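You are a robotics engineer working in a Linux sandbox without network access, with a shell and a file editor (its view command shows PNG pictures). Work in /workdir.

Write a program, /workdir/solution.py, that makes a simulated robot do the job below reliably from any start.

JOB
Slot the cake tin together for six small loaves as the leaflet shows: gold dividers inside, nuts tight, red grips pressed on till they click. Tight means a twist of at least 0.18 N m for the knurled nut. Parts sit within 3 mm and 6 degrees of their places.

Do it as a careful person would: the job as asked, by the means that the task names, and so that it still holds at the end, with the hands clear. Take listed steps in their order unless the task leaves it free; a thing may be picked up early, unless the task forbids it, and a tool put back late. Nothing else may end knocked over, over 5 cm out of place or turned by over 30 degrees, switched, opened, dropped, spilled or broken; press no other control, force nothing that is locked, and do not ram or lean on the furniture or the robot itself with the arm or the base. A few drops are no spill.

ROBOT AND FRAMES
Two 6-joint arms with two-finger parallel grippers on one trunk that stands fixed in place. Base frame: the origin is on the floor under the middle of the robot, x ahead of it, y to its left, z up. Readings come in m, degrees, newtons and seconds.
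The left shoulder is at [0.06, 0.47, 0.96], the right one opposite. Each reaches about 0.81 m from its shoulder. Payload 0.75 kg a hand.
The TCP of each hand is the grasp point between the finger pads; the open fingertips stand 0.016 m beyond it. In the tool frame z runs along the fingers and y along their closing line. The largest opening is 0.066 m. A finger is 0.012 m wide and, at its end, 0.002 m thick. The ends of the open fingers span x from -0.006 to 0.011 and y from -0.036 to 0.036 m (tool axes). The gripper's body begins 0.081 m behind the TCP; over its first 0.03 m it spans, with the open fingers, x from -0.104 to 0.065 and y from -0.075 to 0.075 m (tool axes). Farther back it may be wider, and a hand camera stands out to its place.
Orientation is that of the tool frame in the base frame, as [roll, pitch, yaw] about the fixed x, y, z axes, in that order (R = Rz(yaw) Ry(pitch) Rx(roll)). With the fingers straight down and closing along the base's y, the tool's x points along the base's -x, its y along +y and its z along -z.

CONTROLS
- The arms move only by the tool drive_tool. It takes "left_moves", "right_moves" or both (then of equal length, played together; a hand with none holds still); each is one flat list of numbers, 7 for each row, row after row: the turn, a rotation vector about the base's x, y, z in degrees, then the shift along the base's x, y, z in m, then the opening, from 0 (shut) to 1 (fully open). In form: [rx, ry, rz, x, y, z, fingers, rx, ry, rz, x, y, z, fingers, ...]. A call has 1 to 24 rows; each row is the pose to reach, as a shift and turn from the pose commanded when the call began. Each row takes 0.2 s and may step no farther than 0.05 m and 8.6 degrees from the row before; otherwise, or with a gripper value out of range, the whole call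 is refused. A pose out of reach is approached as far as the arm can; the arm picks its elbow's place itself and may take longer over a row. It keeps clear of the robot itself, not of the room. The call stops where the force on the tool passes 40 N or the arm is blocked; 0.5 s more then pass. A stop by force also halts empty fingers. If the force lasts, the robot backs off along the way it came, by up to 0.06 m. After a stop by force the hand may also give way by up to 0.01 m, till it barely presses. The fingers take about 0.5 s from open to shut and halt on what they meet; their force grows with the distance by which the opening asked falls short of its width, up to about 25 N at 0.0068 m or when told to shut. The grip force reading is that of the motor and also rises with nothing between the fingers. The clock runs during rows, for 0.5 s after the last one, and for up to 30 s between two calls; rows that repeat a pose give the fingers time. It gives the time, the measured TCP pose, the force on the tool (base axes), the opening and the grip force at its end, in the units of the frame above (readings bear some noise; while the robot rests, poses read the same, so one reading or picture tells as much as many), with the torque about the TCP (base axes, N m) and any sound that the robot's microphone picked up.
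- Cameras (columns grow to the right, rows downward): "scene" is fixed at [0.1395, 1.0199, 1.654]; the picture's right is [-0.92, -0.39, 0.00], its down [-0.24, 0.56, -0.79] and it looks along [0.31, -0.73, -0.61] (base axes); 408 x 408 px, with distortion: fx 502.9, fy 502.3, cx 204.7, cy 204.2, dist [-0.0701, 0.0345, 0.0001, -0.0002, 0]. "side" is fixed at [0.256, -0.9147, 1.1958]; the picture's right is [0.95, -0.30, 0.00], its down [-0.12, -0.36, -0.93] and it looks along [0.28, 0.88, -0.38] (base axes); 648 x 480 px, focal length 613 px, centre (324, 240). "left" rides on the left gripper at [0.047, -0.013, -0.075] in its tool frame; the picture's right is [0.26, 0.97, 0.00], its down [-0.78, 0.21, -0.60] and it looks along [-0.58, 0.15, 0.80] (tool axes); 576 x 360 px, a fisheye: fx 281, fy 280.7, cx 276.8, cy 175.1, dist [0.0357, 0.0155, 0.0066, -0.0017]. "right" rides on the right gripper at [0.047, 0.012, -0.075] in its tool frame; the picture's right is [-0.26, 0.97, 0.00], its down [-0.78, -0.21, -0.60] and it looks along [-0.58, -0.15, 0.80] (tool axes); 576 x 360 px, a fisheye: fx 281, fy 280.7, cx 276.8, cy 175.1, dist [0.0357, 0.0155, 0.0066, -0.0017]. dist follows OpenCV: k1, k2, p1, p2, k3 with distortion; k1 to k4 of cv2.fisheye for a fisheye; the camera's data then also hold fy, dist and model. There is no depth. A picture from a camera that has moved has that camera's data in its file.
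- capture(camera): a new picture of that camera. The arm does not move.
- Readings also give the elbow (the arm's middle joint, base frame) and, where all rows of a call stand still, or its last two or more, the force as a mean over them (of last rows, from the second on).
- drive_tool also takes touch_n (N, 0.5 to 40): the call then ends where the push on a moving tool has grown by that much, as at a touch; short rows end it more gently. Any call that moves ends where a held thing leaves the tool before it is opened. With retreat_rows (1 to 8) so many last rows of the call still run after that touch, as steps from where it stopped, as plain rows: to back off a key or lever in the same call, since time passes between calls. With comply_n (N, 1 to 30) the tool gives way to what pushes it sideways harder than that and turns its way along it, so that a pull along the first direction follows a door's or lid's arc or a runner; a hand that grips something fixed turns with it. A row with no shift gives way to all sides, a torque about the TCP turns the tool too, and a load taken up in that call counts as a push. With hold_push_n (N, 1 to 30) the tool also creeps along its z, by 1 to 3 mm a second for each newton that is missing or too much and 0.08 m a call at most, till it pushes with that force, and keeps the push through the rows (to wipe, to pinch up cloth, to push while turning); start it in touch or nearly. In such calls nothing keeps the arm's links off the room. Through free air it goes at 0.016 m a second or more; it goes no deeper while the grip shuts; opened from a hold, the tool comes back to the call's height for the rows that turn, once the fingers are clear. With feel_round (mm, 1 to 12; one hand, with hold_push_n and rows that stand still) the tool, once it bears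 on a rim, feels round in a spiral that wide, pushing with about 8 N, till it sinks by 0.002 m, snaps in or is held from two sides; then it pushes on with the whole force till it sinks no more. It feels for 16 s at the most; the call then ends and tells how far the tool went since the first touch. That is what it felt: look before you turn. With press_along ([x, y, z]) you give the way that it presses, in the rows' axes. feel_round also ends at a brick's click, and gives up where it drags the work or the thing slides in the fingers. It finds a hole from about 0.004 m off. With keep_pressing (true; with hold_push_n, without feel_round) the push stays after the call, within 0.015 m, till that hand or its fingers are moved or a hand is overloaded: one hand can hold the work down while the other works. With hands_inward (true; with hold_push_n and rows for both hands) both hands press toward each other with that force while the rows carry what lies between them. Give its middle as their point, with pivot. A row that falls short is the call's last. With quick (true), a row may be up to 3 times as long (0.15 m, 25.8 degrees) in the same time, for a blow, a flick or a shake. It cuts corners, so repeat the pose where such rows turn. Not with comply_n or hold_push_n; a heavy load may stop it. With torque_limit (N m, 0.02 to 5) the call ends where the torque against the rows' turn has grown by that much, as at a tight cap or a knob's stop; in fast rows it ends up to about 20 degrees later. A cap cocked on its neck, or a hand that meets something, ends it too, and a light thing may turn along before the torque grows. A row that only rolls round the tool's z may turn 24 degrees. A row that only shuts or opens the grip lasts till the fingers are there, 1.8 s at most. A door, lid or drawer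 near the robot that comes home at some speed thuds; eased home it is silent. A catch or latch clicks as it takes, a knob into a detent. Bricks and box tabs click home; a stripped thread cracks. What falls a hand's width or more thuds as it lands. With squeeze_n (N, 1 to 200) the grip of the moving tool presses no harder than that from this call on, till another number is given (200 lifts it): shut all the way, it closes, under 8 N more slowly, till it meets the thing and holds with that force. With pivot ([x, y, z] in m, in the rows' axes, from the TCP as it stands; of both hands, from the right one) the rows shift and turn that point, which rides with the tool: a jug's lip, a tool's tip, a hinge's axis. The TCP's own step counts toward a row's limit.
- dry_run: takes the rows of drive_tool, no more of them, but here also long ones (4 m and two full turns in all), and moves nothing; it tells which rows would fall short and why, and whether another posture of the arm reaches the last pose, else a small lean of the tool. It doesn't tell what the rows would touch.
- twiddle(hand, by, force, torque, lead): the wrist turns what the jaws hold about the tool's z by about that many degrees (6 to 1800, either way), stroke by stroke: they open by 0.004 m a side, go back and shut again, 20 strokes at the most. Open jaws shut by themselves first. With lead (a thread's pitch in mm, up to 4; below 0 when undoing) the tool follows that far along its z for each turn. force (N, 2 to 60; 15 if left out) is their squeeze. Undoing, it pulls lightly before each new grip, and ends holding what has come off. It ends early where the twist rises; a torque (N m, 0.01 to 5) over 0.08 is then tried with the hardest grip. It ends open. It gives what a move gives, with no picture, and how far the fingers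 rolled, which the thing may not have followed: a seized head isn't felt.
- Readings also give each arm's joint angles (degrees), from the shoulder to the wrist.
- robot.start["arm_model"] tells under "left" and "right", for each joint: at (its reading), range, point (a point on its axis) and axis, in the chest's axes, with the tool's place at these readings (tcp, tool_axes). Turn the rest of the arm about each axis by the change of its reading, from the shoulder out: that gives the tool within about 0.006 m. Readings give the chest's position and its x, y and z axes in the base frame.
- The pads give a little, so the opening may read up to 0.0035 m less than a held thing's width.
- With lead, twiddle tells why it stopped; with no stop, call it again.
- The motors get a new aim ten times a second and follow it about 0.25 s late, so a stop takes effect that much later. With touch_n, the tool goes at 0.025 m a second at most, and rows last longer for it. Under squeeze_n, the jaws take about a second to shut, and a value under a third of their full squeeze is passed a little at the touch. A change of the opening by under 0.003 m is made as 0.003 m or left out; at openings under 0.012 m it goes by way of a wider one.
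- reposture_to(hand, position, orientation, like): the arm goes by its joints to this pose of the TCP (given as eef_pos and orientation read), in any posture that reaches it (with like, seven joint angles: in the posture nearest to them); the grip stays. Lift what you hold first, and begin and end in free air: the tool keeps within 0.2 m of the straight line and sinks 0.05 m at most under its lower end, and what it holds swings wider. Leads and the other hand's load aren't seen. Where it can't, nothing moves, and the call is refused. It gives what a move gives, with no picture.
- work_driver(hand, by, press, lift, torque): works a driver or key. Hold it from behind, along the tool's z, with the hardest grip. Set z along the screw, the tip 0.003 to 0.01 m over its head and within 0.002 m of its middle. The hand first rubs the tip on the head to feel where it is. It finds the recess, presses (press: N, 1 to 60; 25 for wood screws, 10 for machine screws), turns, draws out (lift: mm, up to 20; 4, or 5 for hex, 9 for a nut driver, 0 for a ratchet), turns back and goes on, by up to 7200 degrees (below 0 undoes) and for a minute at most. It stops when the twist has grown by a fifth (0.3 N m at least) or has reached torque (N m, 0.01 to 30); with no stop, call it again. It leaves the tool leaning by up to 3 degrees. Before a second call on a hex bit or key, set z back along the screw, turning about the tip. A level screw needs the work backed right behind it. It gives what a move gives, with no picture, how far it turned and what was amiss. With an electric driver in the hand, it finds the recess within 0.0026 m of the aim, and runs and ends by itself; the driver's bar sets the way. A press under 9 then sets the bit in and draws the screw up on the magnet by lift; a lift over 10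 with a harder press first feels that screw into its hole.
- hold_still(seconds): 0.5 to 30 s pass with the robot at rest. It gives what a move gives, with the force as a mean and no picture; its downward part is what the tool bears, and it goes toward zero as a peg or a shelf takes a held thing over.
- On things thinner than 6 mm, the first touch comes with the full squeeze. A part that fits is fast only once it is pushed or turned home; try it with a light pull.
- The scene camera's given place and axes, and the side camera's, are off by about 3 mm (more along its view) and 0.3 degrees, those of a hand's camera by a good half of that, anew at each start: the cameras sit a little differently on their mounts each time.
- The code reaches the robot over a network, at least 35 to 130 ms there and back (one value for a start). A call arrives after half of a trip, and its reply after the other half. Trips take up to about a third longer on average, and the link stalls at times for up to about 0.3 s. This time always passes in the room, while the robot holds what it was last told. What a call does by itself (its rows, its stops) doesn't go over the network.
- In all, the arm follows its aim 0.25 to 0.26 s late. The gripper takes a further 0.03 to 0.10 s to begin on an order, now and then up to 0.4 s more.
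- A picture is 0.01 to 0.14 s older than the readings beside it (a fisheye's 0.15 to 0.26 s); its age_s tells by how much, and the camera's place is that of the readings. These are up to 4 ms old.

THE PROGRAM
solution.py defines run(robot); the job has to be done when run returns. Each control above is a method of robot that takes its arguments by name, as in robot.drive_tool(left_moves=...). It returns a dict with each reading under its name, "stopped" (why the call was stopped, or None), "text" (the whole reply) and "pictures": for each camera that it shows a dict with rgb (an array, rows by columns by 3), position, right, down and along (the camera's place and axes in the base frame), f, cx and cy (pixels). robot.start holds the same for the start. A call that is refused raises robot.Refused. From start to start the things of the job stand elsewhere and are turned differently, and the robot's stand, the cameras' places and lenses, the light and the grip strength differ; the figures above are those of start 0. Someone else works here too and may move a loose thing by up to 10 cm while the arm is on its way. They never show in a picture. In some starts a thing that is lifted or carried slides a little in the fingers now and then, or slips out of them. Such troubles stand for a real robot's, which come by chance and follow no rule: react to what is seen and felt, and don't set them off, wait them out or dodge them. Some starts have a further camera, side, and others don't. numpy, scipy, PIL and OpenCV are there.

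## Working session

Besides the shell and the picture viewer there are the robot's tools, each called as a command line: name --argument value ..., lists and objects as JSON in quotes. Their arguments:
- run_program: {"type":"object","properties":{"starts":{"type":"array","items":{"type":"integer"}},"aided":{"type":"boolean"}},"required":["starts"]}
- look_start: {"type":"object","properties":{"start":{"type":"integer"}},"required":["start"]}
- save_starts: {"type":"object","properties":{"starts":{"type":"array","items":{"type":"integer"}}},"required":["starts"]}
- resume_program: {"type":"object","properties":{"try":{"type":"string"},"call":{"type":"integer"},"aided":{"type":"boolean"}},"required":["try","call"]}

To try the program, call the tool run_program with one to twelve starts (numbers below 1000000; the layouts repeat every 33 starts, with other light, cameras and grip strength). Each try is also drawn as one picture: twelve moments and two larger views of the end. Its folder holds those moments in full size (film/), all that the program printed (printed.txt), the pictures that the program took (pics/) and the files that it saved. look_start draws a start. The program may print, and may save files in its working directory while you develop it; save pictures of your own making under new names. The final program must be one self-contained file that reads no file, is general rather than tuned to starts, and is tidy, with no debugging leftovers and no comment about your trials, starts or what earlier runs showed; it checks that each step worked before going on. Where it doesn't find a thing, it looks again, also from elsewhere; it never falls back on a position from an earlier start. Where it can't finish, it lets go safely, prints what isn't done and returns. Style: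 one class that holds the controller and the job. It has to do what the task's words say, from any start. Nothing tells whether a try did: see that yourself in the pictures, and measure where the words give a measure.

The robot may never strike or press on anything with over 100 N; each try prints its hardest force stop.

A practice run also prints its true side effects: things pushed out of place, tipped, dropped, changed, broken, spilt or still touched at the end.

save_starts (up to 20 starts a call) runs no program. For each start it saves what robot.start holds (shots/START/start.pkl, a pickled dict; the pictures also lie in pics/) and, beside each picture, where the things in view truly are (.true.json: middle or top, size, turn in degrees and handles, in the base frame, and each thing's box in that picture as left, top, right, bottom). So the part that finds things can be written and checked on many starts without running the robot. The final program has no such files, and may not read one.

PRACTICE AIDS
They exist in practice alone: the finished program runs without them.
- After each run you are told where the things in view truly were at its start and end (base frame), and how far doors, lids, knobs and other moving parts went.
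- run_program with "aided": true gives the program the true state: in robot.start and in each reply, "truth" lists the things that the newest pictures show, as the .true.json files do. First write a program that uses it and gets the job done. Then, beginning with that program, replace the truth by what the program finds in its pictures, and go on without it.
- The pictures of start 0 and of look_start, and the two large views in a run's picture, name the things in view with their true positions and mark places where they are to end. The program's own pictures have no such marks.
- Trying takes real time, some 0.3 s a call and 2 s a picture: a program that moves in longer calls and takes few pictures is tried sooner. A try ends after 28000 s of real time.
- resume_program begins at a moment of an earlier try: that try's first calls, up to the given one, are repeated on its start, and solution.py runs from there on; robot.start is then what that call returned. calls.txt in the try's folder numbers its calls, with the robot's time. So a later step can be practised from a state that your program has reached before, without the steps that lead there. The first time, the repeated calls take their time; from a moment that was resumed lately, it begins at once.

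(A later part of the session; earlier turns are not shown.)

```bash
cd /workdir; cat p4_f_nuts.py p4_h_job.py
```

```text
    # ---- nuts

    def stud_tool(self, frame, corner, above=0.0):
        """The upright tool pose that holds a nut so far above the beginning of a stud's thread."""
        place = apply(frame @ corner.seat, (THREAD + above + NUT_HOLD) * Z)
        return pose(place, hand_axes(bearing(self.left, place)))

    def steadyings(self, frame, corner):
        """The ways in which the right hand can hold the tin by a corner while the left one turns a nut."""
        tool, tracks = self.stud_tool(frame, corner), self.corner_tracks(self.right, [frame, frame])
        tools = np.array([tool @ flat(0, 0, 0, angle * DEG) for angle in range(0, 360, 30)])
        for track in tracks:
            gap = min(hands_gap(shifted(track.tools[0], rise * Z), tools).min() for rise in (0, 0.06))
            track.strain = max(effort(self.right, track.tools[0]), 1.4 - gap / 0.03)
            track.cost += 0.01 / max(gap, MM) - 4 * apart(track.tools[0], tool)[0] + 100 * max(0, track.strain - 1)
        return tracks

    def stud_strain(self, frame, corner):
        """How awkward it is to work at a stud; beyond the table's edge, a push on it would tip the tin."""
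        tool = self.stud_tool(frame, corner, 0.015)
        strain = max(effort(self.left, tool), 1 + (self.front - 0.06 - tool[0, 3]) / 0.04)
        if strain > 1:
            return strain
        return max(strain, min([1.5] + [track.strain for track in self.steadyings(frame, corner)]))

    def choose_nut_hold(self, nut):
        holds = [hold for hold in self.part_holds(nut, (0,)) if nut.flat and hold.raised < MM]
        for hold in holds:
            hold.tool = pose(world(nut)[:3, 3] + (NUT_HOLD - 2 * MM) * Z - MM * hold.tool[:3, 0], hold.tool)
        return min(holds, key=lambda hold: hold.cost, default=None)

    def steady(self, corner):
        """Has the right hand hold the tin still for the work at a stud."""
        for _ in range(3):
            track = min(self.steadyings(self.plate.local, corner), key=lambda track: track.cost, default=None)
            if track is None or track.strain > 1.1:
                break
            # So light a squeeze would slip before it could undo a nut.
            track.squeeze = 8 if track.width > NUT_RADIUS else track.squeeze
            if self.pinch_corners([(self.right, track)]):
                return
        raise RuntimeError("can't hold the tin still")

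    def upright(self, place, angle, ahead=0.0):
        """The left arm's joint readings with the tool upright, its last joint at an angle and a place so far along its x."""
        arm = self.left
        for shift in (ahead, 0):
            joints = np.r_[joints_for(arm, pose(place, hand_axes(bearing(arm, place))))[:5], angle]
            place = place - shift * true_pose(arm, joints, arm.errors)[:3, 0]
        return joints

    def roll(self, joints, fast, **options):
        """Turns the left hand's last joint, which shakes the other joints' play out. Fast rows may do nothing but roll."""
        arm = self.left
        last = self.aim_for(arm, joints, 0)
        count = int(abs(last - arm.aim)[5] / ((23 if fast else 7) * DEG)) + 2
        aims = np.linspace(np.r_[last[:5], arm.aim[5]], last, count) if fast else np.linspace(arm.aim, last, count)[1:]
        reply = self.send({arm.side: [*aims, last]}, True, **options)
        arm.slack[:5] = 0
        return reply

    def set_nut(self, corner):
        """Sets the held nut on a stud, trying ever farther around where that is seen. True once the thread holds it."""
        arm, nut = self.left, self.left.held
        for attempt in range(-1, 9):
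            self.see_held(arm)
            if apply(inverse(arm.hand.local), world(nut)[:3, 3])[2] < NUT_HOLD - 9 * MM:
                break
            stud = apply(self.plate.local @ corner.seat, THREAD * Z)
            aside = turn((bearing(arm, stud) + np.pi + 2.4 * (attempt - 1)) * Z) @ X * 0.7 * MM * max(attempt, 0) ** 0.5
            tool = shifted(arm.hand.local, stud + aside - world(nut)[:3, 3])
            tool = pose(tool[:3, 3], turn(np.cross(tool[:3, 2], -Z)) @ tool[:3, :3])
            self.go([(arm, shifted(tool, (14 if attempt < 0 else 8) * MM * Z))], 0.7 * MM, 0.012)
            if attempt >= 0:
                if self.lower(arm, shifted(tool, -3 * MM * Z), 5 * MM) < 6.5 * MM and self.start_nut(corner):
                    return True
                self.take_nut_off()
        return False

    def start_nut(self, corner):
        """Gives the nut that sits on its stud a first stroke. True if it stays there under a light pull."""
        arm = self.left
        self.fingers(0, arm, squeeze=LIGHT_SQUEEZE)
        self.roll(self.upright(arm.hand.local[:3, 3], STROKE), True, torque_limit=0.17)
        arm.ahead, before = 0, arm.hand.local
        self.drive({arm.side: self.route(arm, [shifted(before, 5 * MM * Z)])}, True)
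        risen, (aside, above) = arm.hand.local[2, 3] - before[2, 3], self.gap_to_stud(corner)
        self.drive({arm.side: self.route(arm, [before])}, True)
        return aside < 5 * MM and (risen < 1.5 * MM or above < 4.5 * MM)

    def gap_to_stud(self, corner):
        """How far the held nut is seen from the beginning of a stud's thread: across the line of sight, and in height."""
        arm = self.left
        view = self.views(arm)[0]
        self.find_in_hand(arm, view)
        doubt, thread, place = self.doubt.copy(), apply(corner.seat, THREAD * Z), world(arm.held)[:3, 3]
        # A pull on a nut that holds may lift the tin's corner.
        self.loosen(self.plate, spread(2, 0.5))
        result = self.weigh([view], [body for body in self.bodies if hangs_on(body, self.plate)])
        plate, self.doubt = self.plate.local @ nudge((result.gain @ result.state)[self.plate.rows]), doubt
        sight = unit(place - world(view.node)[:3, 3])
        return length(np.cross(apply(plate, thread) - place, sight)), (place - apply(self.plate.local, thread))[2]

    def take_nut_off(self):
        """Turns the held nut back beyond where it was set on, so that the thread can't hold it, and lifts it."""
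        arm = self.left
        self.roll(self.upright(arm.hand.local[:3, 3], -STROKE), True)
        self.rise(9 * MM, arm)
        self.fingers(0, arm)
        self.roll(self.upright(arm.hand.local[:3, 3], FIRST_ROLL), True)
        self.learn_lag(arm)

    def regrip(self, nut, squeeze, ahead, above, angle=-STROKE):
        """Lets go of a nut on its stud, turns the hand back, and takes the nut so far along and below the TCP."""
        arm = self.left

        def goal():
            return true_pose(arm, self.upright(world(nut)[:3, 3] + above * Z, angle, ahead), arm.errors)

        if arm.opening == 0:
            place = apply(arm.hand.local, arm.ahead * X)
            self.loosen(self.plate, planar(0.5, 0.2) * length((place - world(nut)[:3, 3])[:2]) / MM)
            self.fingers(NUT_OPENING, arm)
            self.roll(self.upright(np.r_[place[:2], goal()[2, 3]], angle, ahead), True)
            self.learn_lag(arm)
        for _ in range(3):
            self.loosen(self.plate, planar(1, 0.4))
            self.loosen(nut, spread((0, 0, 0.5), 0))
            self.confirm(self.plate, arm)
            miss = np.abs(goal() - arm.hand.local)[:3, 3]
            if miss.max() > 7 * MM:
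                arm.opening = NUT_OPENING
                self.rise(max(0, 0.03 + (goal() - arm.hand.local)[2, 3]), arm)
                self.fly([(arm, shifted(goal(), 0.03 * Z))])
                self.confirm(self.plate, arm)
                self.close_on([(arm, goal())], 2 * NUT_RADIUS, squeeze)
            else:
                if np.any(miss > MM * np.array([1.5, 1.5, 2])):
                    self.go([(arm, goal())], 1.2 * MM, rounds=3)
                self.fingers(0, arm, squeeze=squeeze)
            if abs(arm.gap - 0.025) < 4 * MM:
                arm.ahead, arm.axis = ahead, apply(arm.hand.local, ahead * X)
                return
            self.let_go(NUT_OPENING, arm)
            self.loosen(self.plate, planar(4, 2))
        self.fallen.append(nut)
        raise RuntimeError("can't get hold of a nut on its stud")

    def screw(self, nut, angle, fast=False, **options):
        """Turns the nut in the left hand about its stud, till the last joint is at an angle."""
        arm, before = self.left, self.left.joints[5]
        reply = self.roll(self.upright(arm.axis, angle, arm.ahead * (not fast)), fast, **options)
        height = nut.local[2, 3] - (arm.joints[5] - before) / (2 * np.pi) * PITCH
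        nut.local = pose((*nut.local[:2, 3], max(NUT_SEAT, height)))
        return reply

    def tighten(self, nut):
        """One slow stroke with the hardest grip, in small steps once the nut bites. Returns the twist that it has borne."""
        arm, last, most, free = self.left, 0, 0, False
        self.regrip(nut, 200, 2.2 * MM, NUT_HOLD)
        while most < TIGHT_TWIST and last > most - 0.08 and arm.aim[5] < STROKE - 3 * DEG:
            step = 84 if free else np.interp(last, (0.1, 0.2), (6.5, 2.5))
            reply = self.screw(nut, min(STROKE, (arm.aim - arm.bias)[5] + step * DEG), **{"torque_limit": 0.07} if free else {})
            twist = 0 if reply["stopped"] else reply["left_wrist_torque"][2] - WRIST_FRICTION
            last, most, free = twist, max(most, min(last + 0.02, twist)), twist < 0.06 and not reply["stopped"]
            if arm.gap < 0.021 or length((apply(arm.hand.local, arm.ahead * X) - arm.axis)[:2]) > 5 * MM:
                break
        return most

    def screw_down(self, nut):
        """Runs the nut down and tightens it. True once it sits on the walls and has borne the twist."""
        arm, twists = self.left, []
        for _ in range(16):
            if nut.local[2, 3] > NUT_SEAT + 2 * MM:
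                self.regrip(nut, LIGHT_SQUEEZE, 0.7 * MM, NUT_HOLD + MM)
                arm.axis = world(nut)[:3, 3] + (NUT_HOLD + MM) * Z
                self.screw(nut, STROKE, True, torque_limit=0.17)
            else:
                twists.append(self.tighten(nut))
                if max(twists) > TIGHT_TWIST or sum(twist > 0.85 * TIGHT_TWIST for twist in twists) > 2:
                    return True
        return False

    def fit_nut_on(self, corner):
        arm = self.left
        if corner.part is None:
            self.fetch("nut", self.choose_nut_hold)
        self.steady(corner)
        tool = self.stud_tool(self.plate.local, corner)
        if corner.part is None:
            self.carry(arm, shifted(tool @ flat(0, 0, 0, FIRST_ROLL), 0.025 * Z))
            if not self.set_nut(corner):
                raise RuntimeError("a nut doesn't go on to its stud")
            self.install(arm.held, corner)
            arm.held = None
        else:
            arm.opening = NUT_OPENING
            self.fly([(arm, shifted(tool, 0.05 * Z))])
        corner.done = self.screw_down(corner.part)
        self.leave_tin()
        if not corner.done:
            raise RuntimeError("a nut doesn't get tight")

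    def slacken(self, corner):
        """Undoes a tight nut by one stroke."""
        self.steady(corner)
        self.left.opening, corner.done = NUT_OPENING, False
        self.regrip(corner.part, 200, 2.2 * MM, NUT_HOLD, STROKE)
        self.screw(corner.part, STROKE - 145 * DEG)
        self.leave_tin()

    def leave_tin(self):
        self.take_weight(self.arms)
        self.let_go(NUT_OPENING, *self.arms, height=0.06)
        self.loosen(self.plate, planar(2, 1))
        self.confirm(self.plate, *self.arms)

    # ---- mishaps

    def shows(self, part):
        """Looks at a part from up to two sides. True if it is where it is believed to be."""
        place = apply(world(part), part.shape.points.mean(0))
        arm = min((arm for arm in self.arms if arm.held is None), key=lambda arm: length(place - arm.shoulder))
        arm.opening = OPEN
        for swing in (0.5, -0.5):
            tool = self.viewpoint(arm, place, 0.2, bearing(arm, place) + swing, 55, self.other(arm).hand.local)
            self.fly([(arm, tool)], CARRY_HEIGHT)
            count, share = self.evidence(self.look(arm), part)
            if count > 8 and share > 0.45:
                return True
        return False

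    def find_fallen(self, part):
        """Sees whether a part has dropped into a place of its own, and searches for a nut or a grip that hasn't."""
        last = world(part)
        if part.name == "wall":
            rests = [(part.stand, part.home), (self.plate, part.seat), (self.plate, shifted(part.seat, SLOT_DEEP * Z))]
            for part.parent, part.local in sorted(rests, key=lambda rest: length((rest[0].local @ rest[1] - last)[:2, 3])):
                self.loosen(part, spread((8, 0.6, 2), (2, 1.5, 0.3)), anew=True)
                if self.shows(part):
                    return
            raise RuntimeError("a wall has fallen over")
        self.loose = without(self.loose, part)
        for place in self.corners + self.sides:
            if place.part is None and place.name == part.name and length((self.plate.local @ place.seat - last)[:2, 3]) < 0.03:
                self.install(part, place)
            if place.part is part and not self.shows(part):
                place.part, self.bodies, self.nodes = None, without(self.bodies, part), without(self.nodes, part)
        self.search_loose(np.r_[last[:2, 3], TABLE])

    def free_hands(self):
        """Takes the load off the hands, opens those that carry nothing, and lifts them clear."""
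        for arm in filter(self.has_lost, self.arms):
            hang(arm.held, None)
            self.fallen.append(arm.held)
            arm.held = None
        self.relax(*self.arms)
        for arm in self.arms:
            if arm.held is None:
                self.let_go(arm.opening or min(OPEN, arm.gap + 0.016), arm, height=np.clip(0.97 - arm.hand.local[2, 3], 0, 0.06))
            else:
                self.rise(max(0, CARRY_HEIGHT - arm.hand.local[2, 3]) if arm.held.name == "wall" else 0.025, arm, step=0.012)

    def put_back(self, arm):
        """Sets a held wall back into its stand, or a nut or a grip on to the board."""
        part = arm.held
        if part.name == "wall":
            tool = part.stand.local @ part.home @ inverse(world(part)) @ arm.hand.local
            self.fly([(arm, shifted(tool, 0.03 * Z))], CARRY_HEIGHT)
            self.go([(arm, shifted(tool, 0.025 * Z))], MM)
            self.lower(arm, tool)
            hang(part, part.stand)
            self.let_go(WALL_OPENING, arm, height=0.06)
        else:
            puts = self.puts(part, arm.gap + 0.016, range(0, 33, 8))
            held = inverse(arm.hand.local) @ world(part)
            put = min(puts, key=lambda put: put.cost + angle_between((put.tool @ held)[:3, 2], Z) / (10 * DEG))
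            self.set_down(arm, put.tool, put.opening)

    def recover(self):
        """Gets the hands free, and sees where things are now."""
        self.free_hands()
        if self.front is None:
            return
        for node in (self.plate, self.small, self.large):
            self.loosen(node, planar(3, 1))
        if self.left.held is not None and self.left.held.name != "wall":
            self.put_back(self.left)
        arm, place = self.left if self.left.held is None else self.right, self.plate.local[:3, 3]
        arm.opening = OPEN
        self.fly([(arm, self.viewpoint(arm, place, 0.3, avoid=self.other(arm).hand.local))], CARRY_HEIGHT)
        self.confirm(self.plate, arm)
        while self.fallen:
            self.find_fallen(self.fallen[0])
            self.fallen.pop(0)

    def persist(self, step):
        """Does a step, and takes it up again after a mishap. False if it can't be done."""
        for attempt in range(10):
            try:
                if attempt:
                    self.recover()
                step()
                return True
            except Exception as trouble:
                print("Trouble:", trouble)
        return False

    # ---- the steps of the leaflet

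    def prepare(self):
        work = self.work_pose()
        self.make_room(work)
        self.turn_tin(work)
        self.park(self.right)

    def side_walls(self):
        if self.small.walls[-1].parent is self.small and (slide := self.stand_slide(self.plate.local)).any():
            self.slide_stand(self.left, self.small, self.small.walls[0], slide)
        self.place_walls(self.left, self.small, False, LONG_ROWS[::2])

    def middle_divider(self):
        wall = next(wall for wall in self.small.walls if wall.gold)
        back = (self.small.home - self.small.local)[:3, 3]
        if wall.parent is self.small and length(back) > STAND_LEEWAY:
            self.slide_stand(self.left, self.small, wall, back - 0.034 * unit(back))
        self.place_walls(self.left, self.small, True, LONG_ROWS[1:2])
        self.park(self.left)

    def end_walls(self):
        self.place_walls(self.right, self.large, False, CROSS_ROWS[::3])

    def cross_dividers(self):
        self.place_walls(self.right, self.large, True, CROSS_ROWS[1:3])
        self.centre_walls()

    def next_place(self, places, strain):
        """Brings a stud or a side wall that isn't done within reach, first any that is half done, and returns it."""
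        return self.present(sorted((place for place in places if not place.done), key=lambda place: place.part is None), strain)

    def nuts(self):
        while len(tight := [corner for corner in self.corners if corner.done]) < 4:
            # The first nut fixes the walls, wherever they have slid to by then.
            if len(tight) == 1 and abs(self.walls_offset()) > self.leeway:
                self.leeway += 0.4 * MM
                self.slacken(tight[0])
                self.centre_walls()
            self.fit_nut_on(self.next_place(self.corners, self.stud_strain))

    def grips(self):
        while not all(side.done for side in self.sides):
            self.fit_grip_on(self.next_place(self.sides, self.grip_strain))

    def stands_back(self):
        for arm, stand in zip(self.arms, (self.small, self.large)):
            self.park(self.other(arm))
            self.return_stand(arm, stand)

    def withdraw(self):
        for arm in self.arms:
            if arm.held is not None:
                self.put_back(arm)
        self.park(*self.arms)

    def steps(self):
        return [self.survey, self.prepare, self.side_walls, self.middle_divider, self.end_walls, self.cross_dividers,
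                self.nuts, self.grips, self.stands_back]

    def do_job(self):
        self.take_weight(self.arms)
        steps = self.steps()
        while steps and self.persist(steps[0]):
            steps.pop(0)
        if steps:
            print("Not done:", ", ".join(step.__name__.replace("_", " ") for step in steps))
            self.fallen = []
            self.persist(self.free_hands)
        self.persist(self.withdraw)
```

```bash
cd /workdir; cat pc.py; sed -n 660,760p runs/062_start43/calls.txt | cut -c1-200
```

```text
# pc.py run cols from to [cam] [every] -> montage of pictures taken by calls from..to
import sys,glob,os,cv2,numpy as np
run,cols,a,b=sys.argv[1],*map(int,sys.argv[2:5]); cam=sys.argv[5] if len(sys.argv)>5 else ''; ev=int(sys.argv[6]) if len(sys.argv)>6 else 1
F=[f for f in sorted(glob.glob(f'/workdir/runs/{run}/pics/*.png'),key=lambda s:int(os.path.basename(s).split('_')[0])) if not os.path.basename(f).startswith('000')]
caps=[l.split()[:2] for l in open(f'/workdir/runs/{run}/calls.txt') if 'capture' in l][-len(F):]
I=[]
for f,(n,t) in [(f,c) for f,c in zip(F,caps) if a<=int(c[0])+1<=b and cam in os.path.basename(f)][::ev]:
    im=cv2.imread(f); s=min(480/im.shape[1],300/im.shape[0]); im=cv2.resize(im,None,fx=s,fy=s,interpolation=cv2.INTER_AREA); c=np.zeros((300,480,3),np.uint8); c[:im.shape[0],:im.shape[1]]=im
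    cv2.putText(c,'#%d %ss %s'%(int(n)+1,t,os.path.basename(f)[:-4]),(4,16),0,0.55,(0,255,255),2); I.append(c)
print(len(I))
while len(I)%cols: I.append(I[0]*0)
cv2.imwrite('/workdir/v/a.png',np.vstack([np.hstack(I[i:i+cols]) for i in range(0,len(I),cols)]))
660 831.7 s drive_tool
661 832.4 s drive_tool
662 832.8 s capture
663 834.0 s drive_tool
664 835.2 s drive_tool
665 839.3 s drive_tool
666 839.6 s capture
667 840.9 s drive_tool
668 841.7 s drive_tool
669 844.1 s drive_tool
670 849.6 s drive_tool
671 850.8 s drive_tool
672 854.8 s drive_tool
673 855.1 s capture
674 856.5 s drive_tool
675 858.6 s drive_tool
676 863.0 s drive_tool
677 864.1 s drive_tool
678 868.1 s drive_tool
679 868.6 s capture
680 870.0 s drive_tool
681 870.7 s drive_tool
682 871.5 s drive_tool
683 873.7 s drive_tool
684 877.6 s drive_tool
685 878.8 s drive_tool
686 882.8 s drive_tool
687 883.1 s capture
688 884.3 s drive_tool
689 885.1 s drive_tool
690 885.9 s drive_tool
691 888.0 s drive_tool
692 892.4 s drive_tool
693 893.6 s drive_tool
694 897.6 s drive_tool
695 897.9 s capture
696 899.3 s drive_tool
697 900.1 s drive_tool
698 902.3 s drive_tool
699 908.3 s drive_tool
700 909.5 s drive_tool
701 913.5 s drive_tool
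702 913.8 s capture
703 915.2 s capture
704 915.3 s capture
705 915.4 s capture
706 942.4 s drive_tool
707 943.1 s drive_tool
708 943.5 s capture
709 945.0 s drive_tool
710 946.0 s drive_tool
711 947.7 s drive_tool
712 948.5 s reposture_to
713 949.7 s drive_tool
714 950.5 s drive_tool
715 951.3 s reposture_to
716 952.0 s drive_tool
717 952.9 s reposture_to
718 953.9 s drive_tool
719 954.7 s reposture_to
720 955.9 s drive_tool
721 957.1 s drive_tool
722 957.4 s capture
723 959.4 s drive_tool
724 960.2 s drive_tool
725 960.7 s capture
726 962.0 s drive_tool
727 963.6 s drive_tool
728 964.4 s reposture_to
729 965.6 s drive_tool
730 966.5 s drive_tool
731 967.9 s drive_tool
732 968.2 s capture
733 970.0 s drive_tool
734 971.0 s drive_tool
735 971.3 s capture
736 972.4 s drive_tool
737 973.1 s drive_tool
738 973.9 s drive_tool
739 974.6 s drive_tool
740 975.6 s drive_tool
741 977.2 s drive_tool
742 978.0 s reposture_to
743 979.2 s drive_tool
744 980.2 s drive_tool
745 981.5 s drive_tool
746 982.3 s drive_tool
747 983.4 s drive_tool
748 985.0 s drive_tool
749 986.1 s drive_tool
750 987.5 s drive_tool
751 992.9 s drive_tool
752 995.0 s drive_tool
753 995.3 s capture
754 998.5 s drive_tool
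755 998.9 s capture
756 999.9 s drive_tool
757 1000.2 s capture
758 1000.3 s capture
759 1003.5 s drive_tool
760 1003.8 s capture
```

```bash
cd /workdir; cat p4_a_core.py
```

```text
# ----------------------------------------------------------------- the job

CLEAR_HEIGHT, CARRY_HEIGHT = 0.89, 0.935
WALL_OPENING, CLIP_OPENING = 0.022, 0.036
STAND_LEEWAY = 0.042
# Where to try a wall next, along and across itself, each time that it meets something on its way down.
FEELING = MM * np.array([(0, 0, 0), (0, 0, 0), (0, 1.5, 0), (0, -1.5, 0), (2, 0, 0), (-2, 0, 0)])
PAD = np.array([PAD_X, 0, 11 * MM])


def planar(shift_mm, turn_deg):
    return spread((shift_mm, shift_mm, 0), (0, 0, turn_deg))


def lean_of(wall):
    """The angle by which a wall is tipped about its foot."""
    return np.arcsin(wall.local[2, 1])


class TinFitter:
    """Keeps track of the arms and the parts by sight, and puts the tin together."""

    def __init__(self, robot):
        self.robot, self.readings, self.clicks, self.leeway = robot, robot.start, 0, 1.9 * MM
        self.nodes, self.doubt = [], np.zeros((0, 0))
        self.left, self.right = self.arms = [self.make_arm(side) for side in ("left", "right")]
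        self.cameras = [self.enrol(make_node(camera_pose(shot), name=name), spread((3, 3, 5), 0.3))
                        for name, shot in robot.start["pictures"].items() if name not in ("left", "right")]
        self.plate = self.enrol(make_node(np.eye(4), None, PLATE, "floor plate"), planar(0, 0))
        self.small = self.make_stand("small stand", SMALL_STAND, LONG_WALL, SMALL_ROWS)
        self.large = self.make_stand("large stand", LARGE_STAND, CROSS_WALL, LARGE_ROWS)
        self.walls = self.small.walls + self.large.walls
        self.bodies, self.loose, self.fallen, self.front, self.backdrop = [], [], [], None, np.zeros((0, 3))
        self.corners = [Record(name="nut", seat=pose((i * STUD_AT[0], j * STUD_AT[1], NUT_SEAT)), part=None, done=False)
                        for i, j in ((1, 1), (-1, 1), (-1, -1), (1, -1))]
        self.sides = [Record(name="grip", seat=grip_seat(row), part=None, done=False) for row in LONG_ROWS[::2]]

    def make_arm(self, side):
        start = self.robot.start
        arm = arm_geometry(start, side)
        arm.read = pose(start[side + "_eef_pos"], rpy_axes(start[side + "_orientation"]))
        arm.joints, arm.gap = backward(arm, arm.read), start[side + "_finger_gap"]
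        arm.aim, arm.slack, arm.bias = arm.joints - lag_model(arm, arm.joints)[0], np.zeros(6), np.zeros(6)
        arm.opening, arm.held, arm.unreached = OPEN, None, []
        arm.hand = self.enrol(make_node(arm.read), ARM_DOUBT)
        self.assume_errors(arm, np.zeros(len(ARM_DOUBT)))
        arm.pad = self.enrol(make_node(pose(PAD), arm.hand), spread(0, 0))
        shot = start["pictures"][side]
        arm.given = inverse(arm.read) @ camera_pose(shot)
        arm.mount = find_mount(shot, arm.gap, arm.given)
        return arm

    def make_stand(self, name, shape, wall_shape, rows):
        stand = self.enrol(make_node(np.eye(4), None, shape, name), planar(0, 0))
        stand.walls = [self.enrol(make_node(flat(0, y, BOARD_THICK), stand, wall_shape, "wall"),
                                  spread((1, 0.3, 0.2), (0.5, 0, 0.1))) for y in rows]
        for wall in stand.walls:
            wall.stand, wall.home, wall.seat, wall.done = stand, wall.local, None, False
        return stand

    def other(self, arm):
        return self.right if arm is self.left else self.left

    # ---- what is believed, and how surely

    def enrol(self, node, deviations):
        """Gives a node its rows in the joint covariance of all that is estimated."""
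        node.rows, node.link = len(self.doubt) + np.arange(len(deviations)), np.eye(6)
        self.doubt = block_diag(self.doubt, np.diag(deviations ** 2))
        self.nodes.append(node)
        return node

    def loosen(self, node, deviations, anew=False):
        if anew:
            self.doubt[node.rows] = self.doubt[:, node.rows] = 0
        self.doubt[node.rows, node.rows] += deviations ** 2

    def loosen_walls(self, deviation):
        """The walls in the tin may have slid along the pegs' rows, all together."""
        slide = np.zeros(len(self.doubt))
        for wall in self.walls:
            if wall.parent is self.plate:
                slide[wall.rows[:3]] = deviation * wall.local[0, :3]
        self.doubt += np.outer(slide, slide)

    def assume_errors(self, arm, errors, share=1.0):
        """Starts afresh on an arm's errors, with a share of the doubt that there is about any such arm."""
        self.loosen(arm.hand, ARM_DOUBT, anew=True)
        self.doubt[np.ix_(arm.hand.rows, arm.hand.rows)] = share ** 2 * arm_doubt(arm)
        arm.errors, arm.hand.local = errors, true_pose(arm, arm.joints, errors)

    def weigh(self, views, bodies, draws=2500):
        """Fits the belief to some views, without changing it yet."""
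        involved = bodies + [view.node for view in views]
        nodes = [node for node in self.nodes if any(hangs_on(other, node) for other in involved)]
        links = np.zeros((len(nodes), 6, len(self.doubt)))
        for arm in self.arms:
            arm.hand.link = error_link(arm, arm.joints, arm.errors)
        for link, node in zip(links, nodes):
            link[:, node.rows] = node.link
        links = np.vstack(links)
        sizes, ways = np.linalg.eigh(links @ self.doubt @ links.T)
        sizes, ways = np.sqrt(sizes[sizes > 1e-10]), ways[:, sizes > 1e-10]
        before = [node.local for node in nodes]
        result = fit(views, bodies, nodes, ways * sizes, without(self.bodies + self.loose, *bodies), draws)
        for node, local in zip(nodes, before):
            node.local = local
        result.gain, result.bodies, result.views = self.doubt @ links.T @ (ways / sizes), bodies, views
        return result

    def believe(self, result):
        change = result.gain @ result.state
        self.doubt -= result.gain @ (np.eye(len(result.state)) - np.linalg.inv(result.information)) @ result.gain.T
        for node in without(self.nodes, self.left.hand, self.right.hand):
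            node.local = node.local @ nudge(change[node.rows])
        for arm in self.arms:
            arm.errors = arm.errors + change[arm.hand.rows]
            arm.hand.local = true_pose(arm, arm.joints, arm.errors)

    @staticmethod
    def evidence(result, node):
        """How many edge points of a node's bodies a fit could see, and which share of them it found."""
        own = np.array([hangs_on(body, node) for body in result.bodies], bool)
        count = result.count[own].sum()
        return count, result.count[own] @ result.share[own] / (count + 1e-6)

    def place_hand(self, arm, read):
        """Takes a new reading. What the last look told beyond the arm's fixed errors fades on the way."""
        distance, angle = apart(read, arm.read)
        kept, rows = np.exp(-distance / 0.15 - angle / 0.7), arm.hand.rows[-6:]
        self.doubt[rows] *= kept
        self.doubt[:, rows] *= kept
        self.doubt[rows, rows] += (1 - kept ** 2) * DRIFT ** 2
        arm.errors[-6:] *= kept
        arm.read, arm.joints = read, backward(arm, read)
        arm.hand.local = true_pose(arm, arm.joints, arm.errors)

    def obstacles(self, *unwanted):
        """Points on all that is known to stand on the table."""
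        bodies = without(self.bodies + self.loose, *unwanted, *(arm.held for arm in self.arms))
        return np.vstack([apply(world(body), body.shape.points) for body in bodies] + [self.backdrop])

    # ---- looking

    def arm_boxes(self, *arms):
        return [solid for arm in arms for solid in arm_solids(arm, arm.joints, arm.gap, arm.hand.local)]

    def hand_view(self, arm):
        shot = self.robot.capture(camera=arm.side)["pictures"][arm.side]
        self.place_hand(arm, camera_pose(shot) @ inverse(arm.given))
        return make_view(shot, make_node(arm.mount, arm.hand), finger_mask(shot, arm.mount, arm.gap),
                         self.arm_boxes(self.other(arm)))

    def views(self, *arms, fixed=False):
        """New pictures from these hands, and from the fixed cameras if asked."""
        time.sleep(0.25)
        views = [self.hand_view(arm) for arm in arms]
        for camera in self.cameras if fixed else []:
            shot = self.robot.capture(camera=camera.name)["pictures"][camera.name]
            views.append(make_view(shot, camera, None, self.arm_boxes(*self.arms)))
        return views

    def look(self, *arms):
        """Takes pictures and corrects the belief by all that shows where it is expected."""
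        views = self.views(*arms)
        self.loosen_walls(0.2 * MM)
        for node in (self.plate, self.small, self.large):
            self.loosen(node, planar(0.4, 0.1))
        self.see_leans(views)
        whole = self.weigh(views, self.bodies)
        for node in (self.plate, self.small, self.large):
            count, share = self.evidence(whole, node)
            if count > 25 and share < 0.52:
                doubt = self.doubt.copy()
                self.loosen(node, planar(9, 2))
                pushed = self.weigh(views, self.bodies, 6000)
                if self.evidence(pushed, node)[1] > max(0.57, share + 0.17):
                    whole = pushed
                else:
                    self.doubt = doubt
        kept = [body for body, count, share in zip(self.bodies, whole.count, whole.share) if count < 8 or share > 0.25]
        result = self.weigh(views, kept, 4000) if 0 < len(kept) < len(self.bodies) else whole
        if kept and result.total > 0.4 and result.count.sum() > 15:
            self.believe(result)
        return whole

    def calibrate(self, arm, view):
        """Searches widely for the errors of an arm that explain its picture best."""
        best, before, chance = None, (arm.errors, arm.hand.local, self.doubt.copy()), np.random.default_rng(0)
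        for errors in [arm.errors, *chance.multivariate_normal(0 * ARM_DOUBT, arm_doubt(arm), 30)]:
            self.assume_errors(arm, errors, 0.45)
            result = self.weigh([view], self.bodies, 4000)
            share = result.total * result.count.sum() / (result.count.sum() + 10)
            if best is None or share > best.share:
                best = Record(share=share, errors=errors + (result.gain @ result.state)[arm.hand.rows])
            if share > 0.66:
                break
        if best.share > 0.62 or self.front is None:
            self.assume_errors(arm, best.errors)
        else:
            arm.errors, arm.hand.local, self.doubt = before

    # ---- moving

    def note(self, reply):
        self.readings = reply
        self.clicks += any(word in str(reply.get("heard")) for word in ("snap", "click"))
        for arm in self.arms:
            self.place_hand(arm, pose(reply[arm.side + "_eef_pos"], rpy_axes(reply[arm.side + "_orientation"])))
            arm.gap = reply[arm.side + "_finger_gap"]
        return reply

    def send(self, aims, contact=False, **options):
        """Sends rows that take the arms' commanded joints through the aims, given for each side."""
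        arms = [arm for arm in self.arms if arm.side in aims]
        for arm in arms:
            start, rows = forward(arm, arm.aim)[0], []
            for aim in aims[arm.side]:
                rows += self.row(arm, start, aim)
                arm.slack = np.clip(arm.slack + (aim - arm.aim) / lag_model(arm, aim)[1], -1, 1)
                arm.aim = aim
            options[arm.side + "_moves"] = rows
        try:
            reply = self.note(self.robot.drive_tool(**options))
        except self.robot.Refused:
            self.take_weight(arms)
            raise
        short = [arm for arm in arms if f"{arm.side} hand out of reach" in reply["text"]]
        for arm in filter(self.is_far_short, short):
            arm.unreached.append(true_pose(arm, arm.aim, arm.errors))
            reply["stopped"] = "out of reach"
        if reply["stopped"] or short:
            self.take_weight(arms if reply["stopped"] else short)
        elif not contact:
            for arm in arms:
                self.learn_lag(arm)
        for arm in filter(self.has_lost, self.arms):
            raise RuntimeError(f"the {arm.held.name} has slipped out of the fingers")
        return reply

    def is_far_short(self, arm):
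        return apart(*(forward(arm, aim)[0] for aim in (arm.aim, self.aim_for(arm, arm.joints, arm.slack))))[0] > 0.015

    @staticmethod
    def has_lost(arm):
        return arm.held is not None and arm.gap < arm.grasp / 2

    def take_weight(self, arms):
        """Commands arms to stay where they are. After a stop or a shortfall, their command isn't known exactly."""
        for arm in arms:
            arm.slack = np.zeros(6)
            arm.aim = self.aim_for(arm, arm.joints, arm.slack)
            tool = forward(arm, arm.aim)[0]
            angles = Rotation.from_matrix(tool[:3, :3]).as_euler("xyz", degrees=True)
            try:
                self.note(self.robot.reposture_to(hand=arm.side, position=tool[:3, 3].tolist(), orientation=angles.tolist(),
                                                  like=list(self.readings[arm.side + "_joint angles"])))
            except self.robot.Refused:
                arm.aim = arm.joints

    @staticmethod
    def row(arm, start, aim):
        tool = forward(arm, aim)[0]
        return [float(value) for value in
                (*turn_of(tool @ inverse(start)) / DEG, *(tool[:3, 3] - start[:3, 3]), arm.opening / OPEN)]

    @staticmethod
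    def aim_for(arm, joints, slack):
        """The command at which an arm comes to rest at these joint angles, having come from the side of its slack."""
        sag, play = lag_model(arm, joints)
        return joints - sag + slack * play + arm.bias

    def learn_lag(self, arm):
        """Corrects an arm's lead by what it has missed. More than sag and play can explain means a wrong idea of its command."""
        miss = self.aim_for(arm, arm.joints, arm.slack) - arm.aim
        arm.bias = arm.bias - miss * np.where(np.abs(miss) > 0.5 * DEG, 0.85, 0.6)
        if np.abs(arm.bias).max() > 2.3 * DEG:
            arm.bias = np.zeros(6)
            self.take_weight([arm])

    def drive(self, paths, contact=False, **options):
        """Takes arms along paths of joint readings, leading them by their sag and play."""
        arms = [arm for arm in self.arms if arm.side in paths]
        count = max(len(path) for path in paths.values())
        aims, rows = {}, {arm.side: [] for arm in arms}
        for arm in arms:
            path, slack, aims[arm.side] = np.array([arm.joints, *paths[arm.side]]), arm.slack, [arm.aim]
            path = np.array([np.interp(np.linspace(0, len(path) - 1, count + 1), np.arange(len(path)), joint)
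                             for joint in path.T]).T
            for last, joints in zip(path, path[1:]):
                slack = np.clip(slack + (joints - last) / (0.15 * DEG), -1, 1)
                aims[arm.side].append(self.aim_for(arm, joints, slack))
        for k in range(count):
            steps = [apart(*(forward(arm, aim)[0] for aim in aims[arm.side][k:k + 2])) for arm in arms]
            parts = int(np.max(np.divide(steps, (0.046, 8 * DEG)))) + 1
            for side, path in aims.items():
                rows[side] += list(np.linspace(path[k], path[k + 1], parts + 1)[1:])
        for first in range(0, max(1, len(rows[arms[0].side]) - 1), 23):
            reply = self.send({side: path[first:first + 24] for side, path in rows.items()}, contact, **options)
            if reply["stopped"]:
                if not contact:
                    raise RuntimeError(f"a move was stopped: {reply['stopped']}")
                break
        return reply

    @staticmethod
    def route(arm, poses, step=0.038):
        """Joint readings along straight lines through the poses."""
        path = []
        for start, goal in zip([arm.hand.local, *poses], poses):
            count = int(np.max(np.divide(apart(start, goal), (step, step * 180 * DEG)))) + 1
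            path += [joints_for(arm, between(start, goal, (k + 1) / count)) for k in range(count)]
        return path

    @staticmethod
    def air_route(arm, goal, height=CLEAR_HEIGHT):
        """Joint readings of a way that rises to a clear height, swings over by the joints and comes down."""
        start, goal = arm.hand.local, within_reach(arm, goal)
        distance, angle = apart(start, pose((*goal[:2, 3], start[2, 3]), goal))
        if distance < 0.015 and angle < 10 * DEG:
            return TinFitter.route(arm, [goal])
        up, over = (within_reach(arm, shifted(end, max(0, height - end[2, 3]) * Z)) for end in (start, goal))
        first, last = joints_for(arm, up), joints_for(arm, over)
        count = int(max(distance / 0.03, np.abs(last - first).max() / (6 * DEG))) + 1
        poses = [up] if up[2, 3] > start[2, 3] else []
        for share in np.linspace(0, 1, count + 1)[1:]:
            tool = true_pose(arm, first + share * (last - first), arm.errors)
            poses.append(within_reach(arm, shifted(tool, (up[2, 3] + share * (over - up)[2, 3] - tool[2, 3]) * Z)))
        return TinFitter.route(arm, poses + [goal] if over[2, 3] > goal[2, 3] else poses, 0.022 if arm.held else 0.042)

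    def fly(self, goals, height=CLEAR_HEIGHT):
        """Takes hands through the air to their goals, given as (arm, pose). Empty ones make way first where needed."""
        paths = {arm.side: self.air_route(arm, goal, height) for arm, goal in goals}
        tools = []
        for arm in self.arms:
            path = [arm.joints, *paths.get(arm.side, [])]
            tools.append([true_pose(arm, path[round(k)], arm.errors) for k in np.linspace(0, len(path) - 1, 16)])
        if hands_gap(*tools)[1:].min() < min(0.015, hands_gap(*tools)[0]):
            self.park(*(arm for arm in self.arms if arm.opening > 0 and (len(goals) > 1 or arm.side not in paths)))
            paths = {arm.side: self.air_route(arm, goal, height) for arm, goal in goals}
        self.drive(paths)

    def carry(self, arm, goal):
        """Takes a hand with a nut or a grip to its goal, no higher over the table than it has to be."""
        points, held = self.obstacles(), apply(inverse(arm.hand.local) @ world(arm.held), arm.held.shape.points[::3])
        for height in np.arange(0.81, CARRY_HEIGHT, 0.015):
            tools = [true_pose(arm, joints, arm.errors) for joints in self.air_route(arm, goal, height)]
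            if all(min(*room(tool, arm.gap, points, TABLE + 0.02), cdist(apply(tool, held), points).min()) > 0.016
                   for tool in tools if tool[2, 3] > height - MM):
                break
        self.fly([(arm, goal)], height)

    def go(self, goals, tolerance=None, step=0.038, rounds=6):
        """Moves hands straight to their goals, given as (arm, pose), and corrects them till within the tolerance."""
        for _ in range(rounds if tolerance else 1):
            self.drive({arm.side: self.route(arm, [goal], step) for arm, goal in goals})
            goals = [(arm, goal) for arm, goal in goals if tolerance and
                     np.any(np.array(apart(arm.hand.local, goal)) > (tolerance, 7 * tolerance))]
            if not goals:
                break

    def rise(self, height, *arms, step=0.038):
        self.go([(arm, within_reach(arm, shifted(arm.hand.local, height * Z))) for arm in arms], step=step)

    def lower(self, arm, goal, stage=12 * MM):
        """Lowers a hand in short stages, so that what it meets gets a light push only. Returns the height left."""
        while True:
            above = arm.hand.local[2, 3] - goal[2, 3]
            drop = min(stage, above + 1.5 * MM)
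            self.drive({arm.side: self.route(arm, [shifted(goal, (above - drop) * Z)], 5 * MM)}, contact=True)
            left = arm.hand.local[2, 3] - goal[2, 3]
            if left < MM or above - left < 0.3 * drop:
                return left
            if above - left > drop - 3 * MM:
                self.learn_lag(arm)

    def relax(self, *arms):
        """Takes the load off hands that have been pushing."""
        for arm in arms:
            arm.slack = np.zeros(6)
        self.drive({arm.side: [arm.joints] for arm in arms}, True)

    def fingers(self, opening, *arms, squeeze=200):
        squeezes = np.broadcast_to(squeeze, len(arms))
        for arm, own in zip(arms, np.broadcast_to(opening, len(arms))):
            arm.opening = own
        for force in np.unique(squeezes):
            self.send({arm.side: [arm.aim] * 2 for arm, own in zip(arms, squeezes) if own == force}, True,
                      squeeze_n=float(force))

    def close_on(self, goals, width, squeeze=200):
        """Brings open hands down to their goals and shuts them. True if each has met a thing of that width."""
        arms = [arm for arm, _ in goals]
        self.go([(arm, within_reach(arm, shifted(goal, 0.024 * Z))) for arm, goal in goals], 1.5 * MM)
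        if any(self.lower(arm, goal) > 3.5 * MM for arm, goal in goals):
            return False
        self.go(goals, 1.2 * MM, rounds=2)
        self.fingers(0, *arms, squeeze=squeeze)
        return all(max(0.4 * size, size - 4.5 * MM) < arm.gap < size + 2.5 * MM
                   for arm, size in zip(arms, np.broadcast_to(width, len(arms))))

    def let_go(self, opening, *arms, height=0.045):
        """Opens hands where they are and lifts them clear."""
        for arm in arms:
            arm.held = None
        self.fingers(opening, *arms)
        self.rise(height, *arms, step=0.02)

    def hold(self, arm, part, frame):
        """Notes that a hand holds a part, which has this pose in the tool's frame."""
        arm.held, arm.grasp, arm.pad.local = part, arm.gap, pose(PAD)
        part.parent, part.local = arm.pad, inverse(arm.pad.local) @ frame
        self.loosen(arm.pad, spread((1, 0.25, 1), (0.3, 1, 0.3)), anew=True)

    def park_pose(self, arm):
        return pose(arm.shoulder + (0.24, 0, 0.08), hand_axes(0))

    def park(self, *arms):
        paths = {arm.side: self.air_route(arm, self.park_pose(arm), 0.95) for arm in arms
                 if apart(arm.hand.local, self.park_pose(arm))[0] > 0.03}
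        if paths:
            self.drive(paths)

    def viewpoint(self, arm, target, distance, heading=None, steep=70, avoid=None):
        """An easy pose from which a hand's camera sees the target, clear of the other hand's poses in `avoid`."""
        heading = bearing(arm, target) if heading is None else heading
        choices = []
        for swing, down, farther in product(range(-45, 46, 15), range(30, 76, 10), (1, 1.25, 1.5)):
            axes = hand_axes(heading + swing * DEG, (70 - down) * DEG)
            eye = target - distance * farther * hand_axes(heading + swing * DEG, (90 - down) * DEG)[:, 2]
            tool = pose(eye - axes @ arm.mount[:3, 3], axes)
            if tool[2, 3] > CLEAR_HEIGHT:
                choices.append((max(effort(arm, tool), 0.6) ** 2 + abs(swing) / 60 + abs(down - steep) / 40 + farther, tool))
        points = self.obstacles()
        for _, tool in sorted(choices, key=lambda choice: choice[0]):
            tool = within_reach(arm, tool)
            if min(room(tool, OPEN, points, TABLE)) > 0.03 and (avoid is None or hands_gap(tool, avoid).min() > 0.025):
                return tool
        raise RuntimeError("no place to look from")
```

```bash
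cd /workdir; python pc.py 062_start43 3 660 740
```

```text
15
```

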